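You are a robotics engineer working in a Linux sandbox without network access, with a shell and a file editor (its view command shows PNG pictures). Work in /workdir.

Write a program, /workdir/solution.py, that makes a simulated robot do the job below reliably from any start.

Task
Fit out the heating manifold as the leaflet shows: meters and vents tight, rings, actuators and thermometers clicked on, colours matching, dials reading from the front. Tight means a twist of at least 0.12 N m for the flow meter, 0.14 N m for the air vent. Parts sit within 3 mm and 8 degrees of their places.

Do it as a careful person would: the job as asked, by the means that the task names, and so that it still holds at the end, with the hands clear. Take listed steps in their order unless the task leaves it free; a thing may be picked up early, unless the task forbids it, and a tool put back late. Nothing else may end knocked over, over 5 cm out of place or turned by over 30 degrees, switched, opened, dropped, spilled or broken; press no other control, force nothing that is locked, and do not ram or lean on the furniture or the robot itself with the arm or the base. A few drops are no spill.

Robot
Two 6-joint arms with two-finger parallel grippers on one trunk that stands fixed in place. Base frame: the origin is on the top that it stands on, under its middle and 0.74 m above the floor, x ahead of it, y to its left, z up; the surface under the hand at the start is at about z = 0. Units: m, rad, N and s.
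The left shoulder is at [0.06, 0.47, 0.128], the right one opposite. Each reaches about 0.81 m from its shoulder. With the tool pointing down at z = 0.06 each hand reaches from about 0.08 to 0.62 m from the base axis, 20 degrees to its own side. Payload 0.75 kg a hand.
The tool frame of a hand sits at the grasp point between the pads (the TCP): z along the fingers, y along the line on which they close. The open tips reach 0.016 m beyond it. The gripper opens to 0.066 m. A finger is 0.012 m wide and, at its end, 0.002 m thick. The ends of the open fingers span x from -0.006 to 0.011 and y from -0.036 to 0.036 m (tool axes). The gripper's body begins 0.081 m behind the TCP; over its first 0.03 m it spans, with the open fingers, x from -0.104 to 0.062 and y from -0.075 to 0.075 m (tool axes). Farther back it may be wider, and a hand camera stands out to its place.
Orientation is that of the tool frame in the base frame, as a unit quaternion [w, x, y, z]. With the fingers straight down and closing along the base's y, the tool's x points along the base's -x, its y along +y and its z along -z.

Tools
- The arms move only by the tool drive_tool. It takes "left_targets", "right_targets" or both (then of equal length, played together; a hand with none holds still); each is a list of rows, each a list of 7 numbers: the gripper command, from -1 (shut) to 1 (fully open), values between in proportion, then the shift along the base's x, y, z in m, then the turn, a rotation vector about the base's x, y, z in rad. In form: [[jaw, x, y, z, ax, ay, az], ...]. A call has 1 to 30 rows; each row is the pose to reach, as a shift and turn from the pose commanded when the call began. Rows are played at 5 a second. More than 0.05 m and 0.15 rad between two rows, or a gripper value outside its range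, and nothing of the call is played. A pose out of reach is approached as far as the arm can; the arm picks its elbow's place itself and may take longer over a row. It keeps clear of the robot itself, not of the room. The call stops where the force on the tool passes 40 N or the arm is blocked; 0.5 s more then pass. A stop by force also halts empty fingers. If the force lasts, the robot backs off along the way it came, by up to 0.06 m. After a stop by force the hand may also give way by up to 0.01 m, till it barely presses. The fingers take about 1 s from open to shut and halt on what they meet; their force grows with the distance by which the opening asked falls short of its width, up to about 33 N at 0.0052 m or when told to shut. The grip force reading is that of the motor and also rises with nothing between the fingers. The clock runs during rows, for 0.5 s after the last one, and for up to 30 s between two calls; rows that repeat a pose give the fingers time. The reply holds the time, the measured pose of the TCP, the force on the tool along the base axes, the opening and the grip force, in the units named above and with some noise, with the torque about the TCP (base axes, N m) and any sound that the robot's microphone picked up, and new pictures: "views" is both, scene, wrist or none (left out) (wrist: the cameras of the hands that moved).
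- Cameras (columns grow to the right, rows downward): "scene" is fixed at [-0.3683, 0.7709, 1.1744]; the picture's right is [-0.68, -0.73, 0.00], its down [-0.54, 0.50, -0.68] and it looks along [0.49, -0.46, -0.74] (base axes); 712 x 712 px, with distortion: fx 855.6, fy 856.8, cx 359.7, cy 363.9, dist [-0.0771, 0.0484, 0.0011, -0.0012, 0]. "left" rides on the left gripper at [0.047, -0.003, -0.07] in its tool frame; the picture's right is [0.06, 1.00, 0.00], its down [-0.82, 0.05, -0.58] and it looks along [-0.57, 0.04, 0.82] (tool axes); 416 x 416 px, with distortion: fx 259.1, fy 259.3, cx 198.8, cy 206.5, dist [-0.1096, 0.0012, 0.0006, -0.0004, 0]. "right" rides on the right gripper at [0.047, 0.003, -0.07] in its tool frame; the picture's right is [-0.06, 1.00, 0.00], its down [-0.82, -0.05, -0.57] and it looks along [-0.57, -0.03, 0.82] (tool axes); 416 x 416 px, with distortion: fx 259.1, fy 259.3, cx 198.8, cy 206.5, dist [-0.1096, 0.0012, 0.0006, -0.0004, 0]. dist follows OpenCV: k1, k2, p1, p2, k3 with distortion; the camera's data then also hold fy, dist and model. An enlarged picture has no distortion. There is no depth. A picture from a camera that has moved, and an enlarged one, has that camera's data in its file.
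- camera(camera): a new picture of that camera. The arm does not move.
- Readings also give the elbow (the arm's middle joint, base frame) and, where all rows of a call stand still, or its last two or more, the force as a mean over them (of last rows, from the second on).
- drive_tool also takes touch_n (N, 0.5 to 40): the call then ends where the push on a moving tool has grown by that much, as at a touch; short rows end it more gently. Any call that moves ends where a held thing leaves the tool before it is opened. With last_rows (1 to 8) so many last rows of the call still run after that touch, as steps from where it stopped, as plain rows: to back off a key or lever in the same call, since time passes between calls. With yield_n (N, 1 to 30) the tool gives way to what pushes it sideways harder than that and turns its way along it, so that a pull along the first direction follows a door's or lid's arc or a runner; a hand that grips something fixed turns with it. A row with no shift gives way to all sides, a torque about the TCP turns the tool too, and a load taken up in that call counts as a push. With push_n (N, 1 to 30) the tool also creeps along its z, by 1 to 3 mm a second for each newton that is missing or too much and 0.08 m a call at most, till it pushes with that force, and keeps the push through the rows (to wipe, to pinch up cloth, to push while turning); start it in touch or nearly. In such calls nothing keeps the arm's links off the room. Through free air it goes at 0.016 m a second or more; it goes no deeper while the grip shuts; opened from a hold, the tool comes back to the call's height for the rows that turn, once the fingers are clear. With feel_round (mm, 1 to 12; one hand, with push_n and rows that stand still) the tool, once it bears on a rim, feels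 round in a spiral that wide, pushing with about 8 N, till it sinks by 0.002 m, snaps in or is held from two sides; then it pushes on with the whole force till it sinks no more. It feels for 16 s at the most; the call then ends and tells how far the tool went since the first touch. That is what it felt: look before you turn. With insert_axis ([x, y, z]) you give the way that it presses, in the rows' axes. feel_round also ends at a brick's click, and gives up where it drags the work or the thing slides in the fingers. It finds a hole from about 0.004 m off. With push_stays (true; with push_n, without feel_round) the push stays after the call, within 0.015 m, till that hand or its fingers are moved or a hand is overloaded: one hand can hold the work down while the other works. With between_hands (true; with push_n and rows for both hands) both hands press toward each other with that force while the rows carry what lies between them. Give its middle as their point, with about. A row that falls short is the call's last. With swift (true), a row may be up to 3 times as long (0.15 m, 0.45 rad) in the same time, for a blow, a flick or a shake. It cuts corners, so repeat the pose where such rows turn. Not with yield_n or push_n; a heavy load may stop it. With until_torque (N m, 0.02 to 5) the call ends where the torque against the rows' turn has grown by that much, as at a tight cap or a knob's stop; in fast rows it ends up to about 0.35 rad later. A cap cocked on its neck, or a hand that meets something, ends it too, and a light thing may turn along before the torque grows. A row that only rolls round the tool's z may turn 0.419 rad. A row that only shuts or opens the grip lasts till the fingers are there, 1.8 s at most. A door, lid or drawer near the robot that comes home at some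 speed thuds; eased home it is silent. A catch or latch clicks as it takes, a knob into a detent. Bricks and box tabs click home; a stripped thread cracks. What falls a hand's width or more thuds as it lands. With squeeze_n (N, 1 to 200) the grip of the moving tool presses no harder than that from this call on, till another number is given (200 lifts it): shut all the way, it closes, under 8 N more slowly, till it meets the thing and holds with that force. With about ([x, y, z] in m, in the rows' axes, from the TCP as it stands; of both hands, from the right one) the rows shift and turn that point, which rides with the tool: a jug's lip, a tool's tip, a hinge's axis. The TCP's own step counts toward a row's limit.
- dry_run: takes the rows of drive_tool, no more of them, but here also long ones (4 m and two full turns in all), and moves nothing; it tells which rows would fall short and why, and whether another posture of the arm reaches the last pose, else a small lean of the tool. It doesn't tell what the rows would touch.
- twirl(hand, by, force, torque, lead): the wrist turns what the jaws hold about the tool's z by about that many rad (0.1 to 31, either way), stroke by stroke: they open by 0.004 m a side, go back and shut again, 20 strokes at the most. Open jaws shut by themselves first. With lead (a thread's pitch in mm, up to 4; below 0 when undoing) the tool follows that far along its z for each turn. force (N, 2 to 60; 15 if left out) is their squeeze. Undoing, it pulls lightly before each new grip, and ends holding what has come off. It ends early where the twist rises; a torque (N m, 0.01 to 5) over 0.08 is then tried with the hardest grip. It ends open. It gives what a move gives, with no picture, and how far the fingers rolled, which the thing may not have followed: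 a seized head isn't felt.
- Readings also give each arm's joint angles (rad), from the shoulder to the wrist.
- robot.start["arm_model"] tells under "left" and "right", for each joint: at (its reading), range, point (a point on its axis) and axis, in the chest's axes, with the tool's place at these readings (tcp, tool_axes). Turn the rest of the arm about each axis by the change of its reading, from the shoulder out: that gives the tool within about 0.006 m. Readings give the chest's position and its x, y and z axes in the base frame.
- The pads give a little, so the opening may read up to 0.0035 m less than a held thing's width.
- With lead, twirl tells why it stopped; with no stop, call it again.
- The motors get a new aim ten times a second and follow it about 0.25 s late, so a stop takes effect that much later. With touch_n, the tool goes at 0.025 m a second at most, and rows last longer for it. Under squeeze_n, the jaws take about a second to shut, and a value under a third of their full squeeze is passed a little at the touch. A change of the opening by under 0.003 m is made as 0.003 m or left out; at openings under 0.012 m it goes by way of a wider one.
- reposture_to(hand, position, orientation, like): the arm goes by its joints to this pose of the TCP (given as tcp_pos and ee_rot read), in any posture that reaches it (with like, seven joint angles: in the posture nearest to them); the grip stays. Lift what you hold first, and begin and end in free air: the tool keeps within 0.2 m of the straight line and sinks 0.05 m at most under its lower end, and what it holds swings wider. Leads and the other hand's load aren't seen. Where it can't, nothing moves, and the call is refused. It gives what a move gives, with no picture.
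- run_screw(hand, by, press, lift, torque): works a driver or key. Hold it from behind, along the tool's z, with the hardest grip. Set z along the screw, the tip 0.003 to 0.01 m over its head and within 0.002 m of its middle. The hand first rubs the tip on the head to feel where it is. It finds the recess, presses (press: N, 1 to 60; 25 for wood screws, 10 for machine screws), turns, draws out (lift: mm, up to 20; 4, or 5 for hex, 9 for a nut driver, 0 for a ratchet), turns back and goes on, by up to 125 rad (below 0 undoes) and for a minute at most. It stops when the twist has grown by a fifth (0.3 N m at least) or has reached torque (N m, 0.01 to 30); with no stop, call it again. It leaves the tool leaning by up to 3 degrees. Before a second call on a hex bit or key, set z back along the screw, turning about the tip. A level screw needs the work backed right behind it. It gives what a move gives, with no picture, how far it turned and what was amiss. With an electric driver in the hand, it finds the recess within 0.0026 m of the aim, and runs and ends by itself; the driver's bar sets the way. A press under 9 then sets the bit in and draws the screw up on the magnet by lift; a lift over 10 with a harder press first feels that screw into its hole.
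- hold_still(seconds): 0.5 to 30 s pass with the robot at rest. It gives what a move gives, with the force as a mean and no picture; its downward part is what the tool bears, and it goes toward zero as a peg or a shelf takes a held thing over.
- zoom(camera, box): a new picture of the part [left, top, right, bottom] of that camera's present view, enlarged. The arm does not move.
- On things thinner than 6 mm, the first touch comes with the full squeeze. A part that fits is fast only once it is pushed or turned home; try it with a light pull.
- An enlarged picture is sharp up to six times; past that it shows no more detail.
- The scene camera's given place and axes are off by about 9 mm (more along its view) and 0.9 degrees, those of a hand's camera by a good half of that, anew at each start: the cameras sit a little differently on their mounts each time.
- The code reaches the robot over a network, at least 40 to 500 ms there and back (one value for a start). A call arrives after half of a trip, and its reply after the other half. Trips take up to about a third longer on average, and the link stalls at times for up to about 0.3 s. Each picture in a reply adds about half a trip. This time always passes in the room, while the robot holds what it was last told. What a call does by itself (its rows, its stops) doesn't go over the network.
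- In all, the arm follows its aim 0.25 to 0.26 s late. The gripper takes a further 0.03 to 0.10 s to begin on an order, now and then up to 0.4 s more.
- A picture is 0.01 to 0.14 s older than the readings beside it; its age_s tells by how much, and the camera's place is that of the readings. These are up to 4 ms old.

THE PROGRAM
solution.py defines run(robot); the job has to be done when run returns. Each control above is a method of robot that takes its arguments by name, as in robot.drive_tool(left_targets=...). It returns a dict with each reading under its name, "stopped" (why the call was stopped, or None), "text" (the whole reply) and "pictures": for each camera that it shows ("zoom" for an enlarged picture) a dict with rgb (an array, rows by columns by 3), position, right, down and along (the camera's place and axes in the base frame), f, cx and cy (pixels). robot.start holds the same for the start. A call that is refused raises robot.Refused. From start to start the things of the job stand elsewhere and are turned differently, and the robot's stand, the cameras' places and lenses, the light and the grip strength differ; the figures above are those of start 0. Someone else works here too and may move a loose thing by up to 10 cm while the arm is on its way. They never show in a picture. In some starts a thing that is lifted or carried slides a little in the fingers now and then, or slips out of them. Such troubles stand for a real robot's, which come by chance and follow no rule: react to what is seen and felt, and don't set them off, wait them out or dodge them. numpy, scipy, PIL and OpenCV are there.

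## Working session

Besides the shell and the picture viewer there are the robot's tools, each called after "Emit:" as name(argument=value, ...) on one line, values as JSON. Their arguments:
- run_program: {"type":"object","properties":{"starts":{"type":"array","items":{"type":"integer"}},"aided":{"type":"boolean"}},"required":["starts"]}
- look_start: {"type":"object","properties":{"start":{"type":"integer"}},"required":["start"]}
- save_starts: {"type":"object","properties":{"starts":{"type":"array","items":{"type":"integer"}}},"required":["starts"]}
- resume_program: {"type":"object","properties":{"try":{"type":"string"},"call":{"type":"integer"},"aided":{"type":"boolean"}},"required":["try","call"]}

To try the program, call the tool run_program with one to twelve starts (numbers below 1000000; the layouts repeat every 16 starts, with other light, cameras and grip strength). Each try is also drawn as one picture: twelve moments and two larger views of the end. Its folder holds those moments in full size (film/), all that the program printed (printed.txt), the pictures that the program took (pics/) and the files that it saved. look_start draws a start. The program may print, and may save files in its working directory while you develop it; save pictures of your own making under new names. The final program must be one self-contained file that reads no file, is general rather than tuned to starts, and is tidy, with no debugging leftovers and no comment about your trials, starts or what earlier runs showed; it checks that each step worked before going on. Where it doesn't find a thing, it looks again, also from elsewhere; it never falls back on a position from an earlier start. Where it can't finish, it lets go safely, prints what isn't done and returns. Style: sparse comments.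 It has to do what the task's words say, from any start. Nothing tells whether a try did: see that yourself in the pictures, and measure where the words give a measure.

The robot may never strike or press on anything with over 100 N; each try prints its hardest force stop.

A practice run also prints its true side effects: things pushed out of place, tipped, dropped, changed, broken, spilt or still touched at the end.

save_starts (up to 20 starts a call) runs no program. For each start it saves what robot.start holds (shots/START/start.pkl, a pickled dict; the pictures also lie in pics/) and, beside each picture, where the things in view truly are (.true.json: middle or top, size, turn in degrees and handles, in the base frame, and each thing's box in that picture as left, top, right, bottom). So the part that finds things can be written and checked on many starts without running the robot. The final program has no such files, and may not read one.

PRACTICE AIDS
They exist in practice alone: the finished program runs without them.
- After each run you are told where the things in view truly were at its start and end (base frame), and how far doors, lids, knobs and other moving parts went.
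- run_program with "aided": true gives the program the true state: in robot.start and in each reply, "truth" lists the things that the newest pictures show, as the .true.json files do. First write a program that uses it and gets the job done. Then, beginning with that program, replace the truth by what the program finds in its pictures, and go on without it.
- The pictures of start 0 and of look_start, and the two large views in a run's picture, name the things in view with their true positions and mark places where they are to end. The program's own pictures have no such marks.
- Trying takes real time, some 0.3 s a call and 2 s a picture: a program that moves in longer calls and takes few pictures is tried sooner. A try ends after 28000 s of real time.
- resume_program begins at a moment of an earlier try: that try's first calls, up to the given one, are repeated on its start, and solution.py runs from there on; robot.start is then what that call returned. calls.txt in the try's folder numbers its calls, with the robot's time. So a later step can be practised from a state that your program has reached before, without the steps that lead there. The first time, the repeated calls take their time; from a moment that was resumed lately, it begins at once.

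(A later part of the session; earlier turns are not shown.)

```bash
cd /workdir; cat src/c_models.py src/e_world.py
```

```text
# ---------------------------------------------------------------- the things (sizes in mm)

ROW = 42.5
STATIONS = (82.5, 27.5, -27.5, -82.5)
WELL_Y, VENT_Y = 140, -138
PITCH = 2 * MM
ROOMS = ("yellow", "green", "orange", "purple")


def manifold_solids(rooms=ROOMS):
    """Origin on the table between the bars; x towards the supply bar, y towards the ball valves."""
    solids = [box("plate", -97.5, 77.5, -179.8, 210.2, 0, 4)]
    for y, colour in zip(STATIONS, rooms):
        solids += [
            box(colour, -94.3, -76.6, y - 22.9, y + 22.9, 4, 4.2),
            Lathe("brass", [(12.1, 58), (12.1, 69.3), (11.3, 70.1), (0, 70.1)], (ROW, y)),
            prism("brass", polygon(16.3, 6, (-ROW, y)), 58, 61),
            Lathe("brass", [(12.9, 61), (12.9, 72.3), (11.4, 73.8), (5, 73.8), (5, 78), (1.5, 79),
                            (1.5, 84), (0, 84)], (-ROW, y))]
        solids += [prism("brass", polygon(10.2, 6, (x, y)), 8.5, 25) for x in (-ROW, ROW)]
    for x, colour in ((-ROW, "blue"), (ROW, "red")):
        section = [(x + a * u, 41.5 + b * v) for a in (-1, 1) for b in (-1, 1)
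                   for u, v in ((17.5, 14.5), (15.5, 16.5))]
        solids += [
            prism("steel", section, -159, 164, False, (0, 2, 1)),
            Lathe("brass", [(11.4, 58), (11.4, 69.2), (10.6, 70), (0, 70)], (x, VENT_Y)),
            Lathe("brass", [(8.6, 58), (8.6, 81.8), (8, 82.4), (0, 82.4)], (x, WELL_Y)),
            box(colour, x - 19.3, x + 19.3, 181.6, 192.9, 65.5, 70.9),
            prism("brass", polygon(14.2, 6, (x, 42.3)), -167.7, -159, order=(0, 2, 1)),
            prism("brass", polygon(14.6, 8, (x, 42.3)), 164, 204.8, order=(0, 2, 1))]
        solids += [box("black", x - 19.3, x + 19.3, y - 7, y + 7, 4, 25) for y in (-111.2, 113)]
    return solids


TRAY = [box("tray", -55, 55, -105, 105, 0, 28)]
TRAY_TOP = 28 * MM
SLOTS = [np.array([x, 53 * (k - 1.5), 0]) * MM for x in (-30, 30) for k in range(4)]
EASEL = [prism("plate", [(0, 2), (3, 1), (151, 257), (148, 258)], -213, 213, order=(0, 2, 1)),
         box("plate", 0, 192, -213, 213, 0, 2)]
EASEL_BULK = [prism("black", [(-3, 0), (148, 260), (195, 0)], -215, 215, False, (0, 2, 1))]
TRUNK = [prism("black", polygon(56, 12), 0, 90, False), prism("black", polygon(30, 8), 90, 900, False)]
ARM_BASE = [prism("black", polygon(108, 8, phase=np.pi / 8), 0, 14, False),
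            prism("black", polygon(68, 12), 14, 175, False)]


class Kind:
    """A sort of part, upright on its origin.

    grip is the height of the fingertips and width their distance. Its marks are the stuffs by which it is
    spotted, with their heights. stem is how deep it stands in the tray, and tilts are the ways in which
    it can rest on the table. rim, entered and seat are the heights of its origin on the manifold where it
    meets its place, where it stops sliding in, and where it ends. A push fit is pressed with the fingers
    at the distance press.
    """

    def __init__(self, name, solids, count, marks, tilts, height, grip, width, rim, entered, seat, stem=0, press=0):
        self.name, self.solids, self.count, self.tilts = name, solids, count, np.radians(tilts)
        self.marks = [(STUFF.index(stuff), z * MM) for stuff, z in marks.items()]
        self.height, self.grip, self.width = height * MM, grip * MM, width * MM
        self.rim, self.entered, self.seat = rim * MM, entered * MM, seat * MM
        self.stem, self.press = stem * MM, press * MM
        self.threaded, self.dial = bool(stem and not press), bool(stem and press)
        self.corners = np.concatenate([solid.corners for solid in solids])
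        self.radius = np.hypot(self.height, self.width) / 2
        self.side = self.tilts[self.tilts > 0][0]
        self.top = self.corners[np.hypot(*self.corners[:, :2].T) > self.press / 2, 2].max()

    def resting(self, R, level=0.0):
        """The height of its origin when it rests on a level, turned that way."""
        return level - (self.corners @ R[2]).min()


def hoop(outer, inner, bore, radius, low, high):
    return [Lathe(outer, [(bore, low), (radius, low), (radius, high), (bore, high)]),
            Lathe(inner, [(bore, high), (bore, low)])]


METER = Kind("flow meter", [
    Lathe("bronze", [(0, 0), (7.5, 0), (7.5, 10)]),
    Lathe("black", [(7.5, 10), (12.3, 10), (12.3, 23.8), (7.05, 23.8)]),
    Lathe("glass", [(7.05, 23.8), (7.05, 62), (5, 64), (0, 64)])],
    4, {"black": 19}, (0, 94), height=64, grip=14, width=25, rim=70, entered=66, seat=60, stem=10)
VENT = Kind("air vent", [
    Lathe("bronze", [(0, 0), (7, 0), (7, 10), (11.3, 10), (11.3, 15.4), (13.6, 15.9), (13.9, 49.5), (13.3, 50.5),
                     (4.1, 50.5)]),
    Lathe("black", [(4.1, 50.5), (4.1, 58), (0, 58)])],
    2, {"bronze": 36}, (0, 90), height=58, grip=30, width=28, rim=70, entered=64, seat=60, stem=10)
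COLLAR = Kind("lock collar", hoop("red", "wine", 7.8, 12.2, 0.7, 11.5),
              4, {"red": 8}, (0, 90), height=12, grip=3, width=25, rim=124, entered=84, seat=84)
RING = Kind("adapter ring", hoop("grey", "black", 13.7, 17.6, 0.7, 11),
            4, {"grey": 9}, (0, 90), height=12, grip=3, width=35, rim=74, entered=64, seat=62, press=29)
ACTUATORS = {colour: Kind(colour + " actuator", [
    Lathe("white", [(7, 8), (18.5, 8), (18.5, 0), (21, 0), (21, 42)]), Lathe("grey", [(7, 8), (0, 8)]),
    Lathe(colour, [(21, 42), (21, 46.6), (17.5, 50), (8, 50)]), Lathe("white", [(8, 50), (8, 51.6), (0, 51.6)])],
    1, {colour: 47, "white": 14}, (0, 90, 180), height=52, grip=28, width=42, rim=74, entered=68, seat=66, press=24)
    for colour in ROOMS}
THERMOMETERS = {colour: Kind(colour + " thermometer", [
    Lathe("steel", [(0, 0), (3, 0), (3, 21)]), Lathe("dial", [(17.3, 33.8), (0, 33.8)]),
    Lathe(colour, [(3, 21), (19.4, 21), (19.4, 32.8), (18.4, 33.8), (17.3, 33.8)])],
    1, {colour: 28}, (52, 90, 180), height=34, grip=24, width=39, rim=82.4, entered=74, seat=61.4, stem=21, press=32)
    for colour in ("red", "blue")}
KINDS = [METER, VENT, COLLAR, RING, *ACTUATORS.values(), *THERMOMETERS.values()]


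def dial_print():
    """The print on a dial at ten pixels to the mm, with the top of its scale up."""
    def at(radius, degrees):
        return np.round(180 + 10 * radius * (rot(EZ * np.radians(degrees)) @ -EY)[:2]).astype(int)

    face, font = np.zeros((360, 360), np.uint8), cv2.FONT_HERSHEY_SIMPLEX
    for degrees in range(-120, 121, 15):
        cv2.line(face, at(14.3 if degrees % 60 else 13.2, degrees), at(16.3, degrees), 255, 4)
    for text, degrees, size in [(str(40 + d // 3), d, 1.4) for d in range(-120, 121, 60)] + [("'C", 180, 2.2)]:
        width, height = cv2.getTextSize(text, font, size, 1)[0]
        cv2.putText(face, text, at(9.5, degrees) + (-width // 2, height // 2), font, size, 255, int(3 * size))
    cv2.line(face, at(0, 0), at(15, -60), 255, 7)
    return cv2.GaussianBlur(face.astype(np.float32), (0, 0), 4)


DIAL_PRINT = dial_print()


def finger_solids(side):
    """One finger in the tool's axes, measured from its tip's inner face."""
    tip = [(8.7, 0, 16.9), (-1.5, 0, 16.8), (-27.4, 7.15, -55), (18.5, 6.4, -36), (18.9, 24.5, -36),
           (-20.6, 24.5, -36)]
    knuckle = [(x, y, z) for y in (5, 34) for x, z in ((19, -35), (27, -42), (31, -54), (31, -75), (-30, -75),
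                                                        (-29, -55))]
    return [Hull("black", np.array(tip) * (1, side, 1)), Hull("black", np.array(knuckle) * (1, side, 1), False)]


TIP = 16.5 * MM
FINGERS = {side: finger_solids(side) for side in (-1, 1)}
FINGER_SKIN = np.concatenate([skin(solid, spacing * MM) for solid, spacing in zip(
    FINGERS[1] + [box("black", -4, 10.5, 0, 3, 8, 16.5)], (9, 12, 6))])
PALM_SKIN = np.concatenate([skin(box("black", -104, 62, -75, 75, -86, -81), 13 * MM),
                            skin(box("black", -104, 62, -75, 75, -150, -110), 45 * MM),
                            skin(box("black", 30, 62, -20, 20, -81, -62), 14 * MM)])


def hand_skin(opening):
    finger = FINGER_SKIN + EY * opening / 2
    return np.r_[finger, finger * (1, -1, 1), PALM_SKIN]


# ---------------------------------------------------------------- what is where

class Thing:
    def __init__(self, kind, pose):
        self.kind, self.pose = kind, pose
        self.range = np.inf
        self.site = None
        self.held = False
        self.dial_read = False

    @property
    def body(self):
        return self.kind.solids, self.pose

    @property
    def middle(self):
        return self.pose(EZ * self.kind.height / 2)

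    @property
    def upright(self):
        return self.pose.axis[2] > 0.97

    @property
    def loose(self):
        return self.site is None and not self.held

    def overlaps(self, other):
        return norm(self.middle - other.middle) < 0.4 * (self.kind.width + other.kind.width)


class Site:
    """The place of a part; under is the site that carries it, and stops are where it was set down on its way."""

    def __init__(self, kind, name, manifold, x, y, under=None):
        self.kind, self.name, self.under = kind, f"{kind.name} {name}", under
        self.pose = manifold * Pose([x * MM, y * MM, kind.seat])
        self.thing = None
        self.clicked = self.done = False
        self.mishaps = 0
        self.stops = []

    def askew(self, pose):
        """By how much a dial in this pose is turned from the way it has to read."""
        return wrap(pose.yaw - self.pose.yaw) if self.kind.dial else 0.0


def locate(view, parts, others, starts, shift, turn, doubt=0.012):
    """The best fit and pose of some bodies that stand together on the table, from several starts."""
    results = []
    for x, y, yaw in starts:
        pose = Pose([x, y, 0], rot(EZ * yaw))
        for wide in (True, False):
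            bodies = [(solids, pose * at) for solids, at in parts] + others
            play = freedom([shift, shift, 0], [0, 0, turn]) if wide else freedom(0.007, [doubt, doubt, 0.03])
            fit = Fit(view, bodies, range(len(parts)), pose.p, play, 4 if wide else 3)
            fit.search((12, 8, 5), 3000) if wide else fit.search((8, 4), 600).refine()
            pose = fit.motion() * pose
        results.append((fit, pose))
    return max(results, key=lambda result: result[0].count * result[0].share)


def borne_out(fit, gain):
    """Whether edges and colours together show a thing; the clearer its edges, the less its colours count."""
    if fit.count >= 60:
        return gain > np.interp(fit.share, [0.42, 0.5, 0.6, 0.7], [3, 2, 1.4, -0.3])
    return fit.count >= 18 and fit.share > 0.6 and gain > np.interp(fit.share, [0.8, 0.95], [1.4, 1])


def flat(view, pose):
    """The pose on the table that looks the same from this view."""
    return Pose(view.on_level(view.project(pose.p), 0), rot(EZ * pose.yaw))


def dial_angle(view, pose, others):
    """How far the top of a dial's scale is turned from the x axis of its pose, or None if it can't be read."""
    angles, radii = np.meshgrid(np.radians(np.arange(360)), np.arange(4, 16, 0.5))
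    x, y = radii * np.cos(angles), radii * np.sin(angles)
    points = pose(np.stack([x, y, 33.8 + 0 * x], -1) * MM)
    uv, distance = view.project(points), np.linalg.norm(points - view.pose.p, axis=-1)
    clear = view.free(uv) & (cast(others, view.pose.p, view.rays(uv).reshape(-1, 3))[0].reshape(x.shape) > distance)

    def spectrum(ink, weight):
        total, count = (ndimage.gaussian_filter1d(a, 25, mode="wrap") for a in (ink * weight, weight + 1e-6))
        return np.fft.rfft(unit((ink - total / count) * weight * np.sqrt(radii)))

    wanted = spectrum(ndimage.map_coordinates(DIAL_PRINT, [180 - 10 * x, 180 - 10 * y], order=1), np.ones(x.shape))
    matches = []
    for shift in itertools.product(np.arange(-2, 3) * 0.5 * MM, repeat=2):
        ink = -np.log(view.sample(view.project(points + pose.R[:, :2] @ shift)).min(-1) + 10)
        matches.append(np.fft.irfft(spectrum(ink, clear) * wanted.conj()).sum(0))
    match = np.max(matches, 0)
    best = wrap(angles[0, match.argmax()])
    rival = match[np.abs(wrap(angles[0] - best)) > 0.3].max()
    return best if match.max() > max(0.55, 1.25 * rival) else None


class World:
    """The furniture and the parts, in a frame that is tied to the manifold as the scene camera first saw it."""

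    def __init__(self):
        self.solids = manifold_solids()
        self.manifold = self.easel = self.tray = None
        self.easel_proof = 0
        self.robot = []
        self.things, self.sites, self.present = [], [], []
        self.lost = {kind: [] for kind in KINDS}
        # Poses of a hand that went wrong, and things that could not be had, while working on the present site.
        self.shunned, self.letdowns = [], []

    def furniture(self):
        pieces = [(self.solids, self.manifold), (EASEL, self.easel), (TRAY, self.tray)]
        return [piece for piece in pieces if piece[1] is not None]

    def bodies(self, but=()):
        return self.furniture() + [thing.body for thing in self.things if thing not in but]

    def loose(self, kind):
        return [thing for thing in self.things if thing.kind is kind and thing.loose]

    def missing(self, kind):
        return max(kind.count - sum(thing.kind is kind for thing in self.things), 0)

    def lose(self, thing):
        self.things.remove(thing)
        self.lost[thing.kind].append(thing.middle)
        if thing.site:
            thing.site.thing, thing.site.clicked, thing.site.done = None, False, False

    # ---- furniture

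    def find_furniture(self, view, doubt):
        """Looks for the manifold and what stands round it; doubt is how far off the camera's axes may be."""
        dark = ndimage.binary_opening(view.rgb.max(2) < 0.55 * np.median(view.rgb.max(2)), iterations=5)
        view.blocked = ndimage.binary_dilation(dark, iterations=3)
        starts = [(0.3, y, 0) for y in (-0.2, -0.08, 0.04, 0.16, 0.28)]
        fit, pose = locate(view, [(self.solids, Pose())], [], starts, 0.06, 0.2, doubt)
        if fit.count > 110 and fit.share > 0.52:
            self.manifold = self.manifold or flat(view, pose)
            view.pose = self.manifold * pose.inv() * view.pose
            self.find_easel(view, [])
            self.find_tray(view)

    def find_easel(self, view, hand):
        starts = [(*self.manifold([0.16, y, 0])[:2], self.manifold.yaw + turn)
                  for y in (-0.08, 0, 0.08) for turn in (-0.25, 0, 0.25)]
        fit, pose = locate(view, [(EASEL, Pose())], self.furniture()[:1] + hand, starts, 0.05, 0.12)
        if fit.count * fit.share >= self.easel_proof:
            self.easel, self.easel_proof = flat(view, pose), fit.count * fit.share

    def find_tray(self, view):
        stock = [THERMOMETERS["blue"], THERMOMETERS["red"], VENT, VENT] + [METER] * 4
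        parts = [(TRAY, Pose())] + [(kind.solids, Pose(slot + EZ * (TRAY_TOP - kind.stem)))
                                    for kind, slot in zip(stock, SLOTS)]
        starts = [(x, y, yaw) for x in (0.27, 0.41) for y in (0.22, 0.33, 0.44, 0.55, 0.66) for yaw in (-0.3, 0.3)
                  if view.free(view.project([x, y, TRAY_TOP]))]
        if starts:
            fit, pose = locate(view, parts, self.furniture(), starts, 0.04, 0.2)
            if fit.count > 150 and fit.share > 0.6:
                self.tray = flat(view, pose)

    def refit(self, view, hand, index, doubt):
        """The pose of a piece of furniture, corrected by a picture if it shows enough of it."""
        pose = self.furniture()[index][1]
        fit = Fit(view, self.bodies() + hand, [index], pose.p, freedom([doubt, doubt, 0], [0, 0, 6 * doubt]), 4)
        fit.search((7, 4), 600).refine()
        return fit.motion() * pose if fit.count > 60 and fit.share > 0.6 else pose

    def read_labels(self, views):
        """The colour of each station's label."""
        misfit = np.zeros((len(STATIONS), len(ROOMS)))
        for view in views:
            for row, y in zip(misfit, STATIONS):
                spots = [(x, y + dy, 4.2) for x in (-92, -89, -82, -79) for dy in range(-20, 21, 4)]
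                patch = Patch(view, [(self.solids, self.manifold)], view.project(self.manifold(np.array(spots) * MM)))
                row += patch.misfit[patch.seen][:, [STUFF.index(colour) for colour in ROOMS]].sum(0)
        rooms = [ROOMS[k] for k in linear_sum_assignment(misfit)[1]]
        self.solids = manifold_solids(rooms)
        return rooms

    def lay_out(self, rooms):
        """The sites in the leaflet's order."""
        def site(kind, name, x, y, under=None):
            self.sites.append(Site(kind, name, self.manifold, x, y, under))
            return self.sites[-1]

        stations = list(zip(rooms, STATIONS))
        meters = [(room, y, site(METER, "for " + room, ROW, y)) for room, y in stations[::-1]]
        site(VENT, "on the supply bar", ROW, VENT_Y)
        site(VENT, "on the return bar", -ROW, VENT_Y)
        for room, y, meter in meters:
            site(COLLAR, "for " + room, ROW, y, meter)
        rings = [(room, y, site(RING, "for " + room, -ROW, y)) for room, y in stations]
        for room, y, ring in rings:
            site(ACTUATORS[room], "on its valve", -ROW, y, ring)
        site(THERMOMETERS["red"], "on the supply bar", ROW, WELL_Y)
        site(THERMOMETERS["blue"], "on the return bar", -ROW, WELL_Y)

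    def levels(self, p):
        """The heights on which a thing may rest over this point."""
        x, y, _ = self.manifold.inv()(p) / MM
        if self.tray and TRAY[0].distance(self.tray.inv()([[p[0], p[1], 0.01]]))[0] < 0:
            return [TRAY_TOP]
        for solids, pose, margin in [(EASEL_BULK, self.easel, 0)] + [(*body, 0.02) for body in self.robot]:
            if solids[0].distance(pose.inv()([[p[0], p[1], 0.002]]))[0] < margin:
                return []
        if -97.5 < x < 77.5 and -180 < y < 210:
            return [4 * MM] + [58 * MM] * bool(abs(x) < 65)
        return [0.0]

    # ---- parts

    def judge(self, view, others, thing):
        """The pose of a resting thing that fits the picture, near to the one that it has; else None."""
        kind, middle, pose = thing.kind, thing.middle, thing.pose
        patch = patch_around(view, others, middle, kind.radius + 0.004)
        for play in (freedom([0.004, 0.004, 0.0004], [0, 0, 0 if abs(pose.axis[2]) > 0.999 else 0.15]),
                     freedom(0.004, 0.15)):
            near, far = (Fit(view, [(kind.solids, pose)] + others, [0], middle, play, 2.5) for _ in range(2))
            fit = max(near.refine(), far.search((7, 4), 500).refine(), key=lambda fit: fit.count)
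            pose = fit.motion() * pose
            _, gain, in_sight = patch.gain((kind.solids, pose))
            if in_sight > 0.6 and borne_out(fit, gain):
                return pose
            if gain < -0.3 or norm(middle - view.pose.p) > 0.2:
                break
        return None

    def survey(self, view, hand):
        """Drops the loose things that are gone, measures those seen better than before, and adds the new ones."""
        if self.tray is None:
            self.find_tray(view)
        elif view.inside(view.project(self.tray.p), 40) and norm(view.pose.p - self.tray.p) < SIGHT:
            self.tray = self.refit(view, hand, 2, 0.003)
        doubted, guesses, self.present = [], [], []
        for thing in list(self.things):
            distance = norm(thing.middle - view.pose.p)
            if thing.loose and distance < min(SIGHT, 2.5 * thing.range) and in_view(view, thing.middle):
                patch = patch_around(view, self.bodies([thing]) + hand, thing.middle, thing.kind.radius)
                total, gain, in_sight = patch.gain(thing.body)
                if in_sight > 0.7 and gain < -0.7:
                    self.lose(thing)
                elif in_sight > 0.6 and (distance < 0.85 * thing.range or gain < 1.2):
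                    doubted.append(thing)
                    guesses.append((1.1 * total, Thing(thing.kind, thing.pose)))
        guesses += self.guesses(view, self.bodies(doubted) + hand)
        for _, guess in sorted(guesses, key=lambda guess: -guess[0] * (1.3 if guess[1].upright else 1)):
            replaced = [thing for thing in self.things if guess.overlaps(thing)]
            given_up = sum(thing.kind is guess.kind and guess.overlaps(thing) for thing in self.letdowns) > 1
            if all(thing in doubted for thing in replaced) and not given_up:
                pose = self.judge(view, self.bodies(replaced) + hand, guess)
                if pose is not None:
                    thing = self.replace(replaced, guess.kind, pose)
                    thing.range = norm(thing.middle - view.pose.p)
                    doubted = [other for other in doubted if other not in replaced]
                    self.present.append(thing)
        for thing in self.present:
            if thing.kind.dial and thing.pose.axis[2] > 0.5 and thing.range < 0.3:
                self.read_dial(view, thing, hand)

    def replace(self, things, kind, pose):
        """Puts a thing in the place of some others; one of its kind among them is taken to be the same."""
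        thing = next((thing for thing in things if thing.kind is kind), Thing(kind, pose))
        thing.pose = Pose(pose.p, rot(swing(thing.pose.axis, pose.axis)) @ thing.pose.R)
        self.things = [other for other in self.things if other not in things] + [thing]
        return thing

    def check_site(self, view, site, hand):
        """Whether the site's thing is there; measures how high it stands and how its dial is turned."""
        thing, kind = site.thing, site.kind
        others = self.bodies([thing]) + hand
        pose = Pose([*site.pose.p[:2], kind.seat if site.clicked else thing.pose.p[2]], thing.pose.R)
        play = freedom([0.0004, 0.0004, 0.0004 if site.clicked else 0.003], [0.01, 0.01, 0])
        fit = Fit(view, [(kind.solids, pose)] + others, [0], pose.p, play, 2.5).search((4,), 300).refine()
        fitted = fit.motion() * pose
        good = fit.count >= 15 and fit.share > 0.55 and norm((fitted.p - pose.p)[:2]) < 0.002
        thing.pose = Pose([*pose.p[:2], fitted.p[2]], pose.R) if good else pose
        if kind.dial:
            self.read_dial(view, thing, hand)
        gain = patch_around(view, others, thing.middle, kind.radius).gain(thing.body)[1]
        return gain > (np.interp(fit.count * fit.share, [45, 90], [-0.3, -1.3]) if good or site.clicked else 0.7)

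    def read_dial(self, view, thing, hand):
        angle = dial_angle(view, thing.pose, self.bodies([thing]) + hand)
        if angle is not None:
            thing.pose, thing.dial_read = thing.pose * Pose(R=rot(EZ * angle)), True
        return angle

    def guesses(self, view, bodies):
        """Things that would account for patches of colour that the bodies do not explain, each with its score."""
        kinds = [kind for kind in KINDS if self.missing(kind) or self.loose(kind)]
        grid = np.stack(np.meshgrid(*(np.arange(0, n, 2) for n in view.size)), -1)
        whole = Patch(view, bodies, grid.reshape(-1, 2), 4)
        shape = grid.shape[:2]
        expected = whole.stuff.reshape(shape)
        usual = np.min([np.where(ndimage.binary_dilation(expected == stuff, iterations=2).ravel(),
                                 whole.misfit[:, stuff], np.inf) for stuff in np.unique(expected)], 0)
        floor = view.on_level(grid, 0.02).reshape(-1, 3)
        leaflet = ndimage.binary_dilation(whole.owner.reshape(shape) == 1, iterations=3).ravel()
        near = (np.linalg.norm(floor - view.pose.p, axis=1) < SIGHT) & ~leaflet
        guesses = []
        marks = [(kind, *mark) for kind in kinds for mark in kind.marks[:2 if self.lost[kind] else 1]]
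        for kind, stuff, height in marks:
            marked = near & (whole.misfit[:, stuff] < np.minimum(usual - 1, 0))
            labels, count = ndimage.label(ndimage.binary_closing(marked.reshape(shape), iterations=2))
            sizes = np.bincount(labels.ravel() * marked, minlength=count + 1)
            for label in np.argsort(-sizes[1:])[:8] + 1:
                if sizes[label] < 7:
                    break
                uv = grid.reshape(-1, 2)[(labels.ravel() == label) & marked].mean(0)
                across = kind.width * view.f[0] / 2 / norm(view.on_level(uv, 0.03) - view.pose.p)
                if 0.06 * across ** 2 < sizes[label] < 4 * across ** 2:
                    guesses += self.postures(view, bodies, kind, uv, stuff, height)
        stands = [Thing(site.kind, Pose([*site.pose.p[:2], site.kind.entered])) for site in self.sites
                  if site.thing is None and self.lost[site.kind] and (site.under is None or site.under.done)]
        stands += [Thing(kind, self.tray * Pose(slot + EZ * (TRAY_TOP - kind.stem)))
                   for kind in kinds if kind.stem and self.tray for slot in SLOTS]
        for thing in stands:
            if self.missing(thing.kind) and in_view(view, thing.middle) and norm(thing.middle - view.pose.p) < SIGHT:
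                total, gain, _ = whole.gain(thing.body)
                guesses += [(1.2 * total, thing)] * bool(gain > 0)
        return guesses

    def postures(self, view, bodies, kind, uv, stuff, height):
        """The likeliest ways in which a thing rests whose mark shows at this pixel."""
        patch = patch_around(view, bodies, view.on_level(uv, 0.03), 1.6 * kind.radius, 44)
        guesses, dropped = [], any(p[2] > 0.06 for p in self.lost[kind])
        for level in (0.0, TRAY_TOP) + (4 * MM, 58 * MM) * dropped:
            # A ring does not stay on its edge on top of a bar.
            for tilt in [0] if kind is RING and level > TRAY_TOP else kind.tilts:
                options = []
                for yaw in np.arange(16) * np.pi / 8 if 0.1 < tilt < 3 else [0]:
                    R = rot(EZ * yaw) @ rot(EY * tilt)
                    z = kind.resting(R, level) - kind.stem * (tilt == 0 and level == TRAY_TOP)
                    mark = view.on_level(uv, z + R[2, 2] * height)
                    thing = Thing(kind, Pose(mark - R[:, 2] * height, R))
                    if level not in self.levels(thing.middle):
                        continue
                    shown = patch.rays[cast([thing.body], patch.eye, patch.rays)[1] == stuff]
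                    if len(shown):
                        thing.pose.p += mark - view.on_level(view.project(patch.eye + shown.mean(0)), mark[2])
                        total, gain, in_sight = patch.gain(thing.body)
                        options += [(total, thing)] * bool(gain > 0.4 and in_sight > 0.6)
                guesses += sorted(options, key=lambda option: -option[0])[:1]
        return guesses


SIGHT = 0.42


def in_view(view, point):
    off = point - view.pose.p
    return off @ view.pose.axis > 0.6 * norm(off) and view.inside(view.project(point), 8)
```

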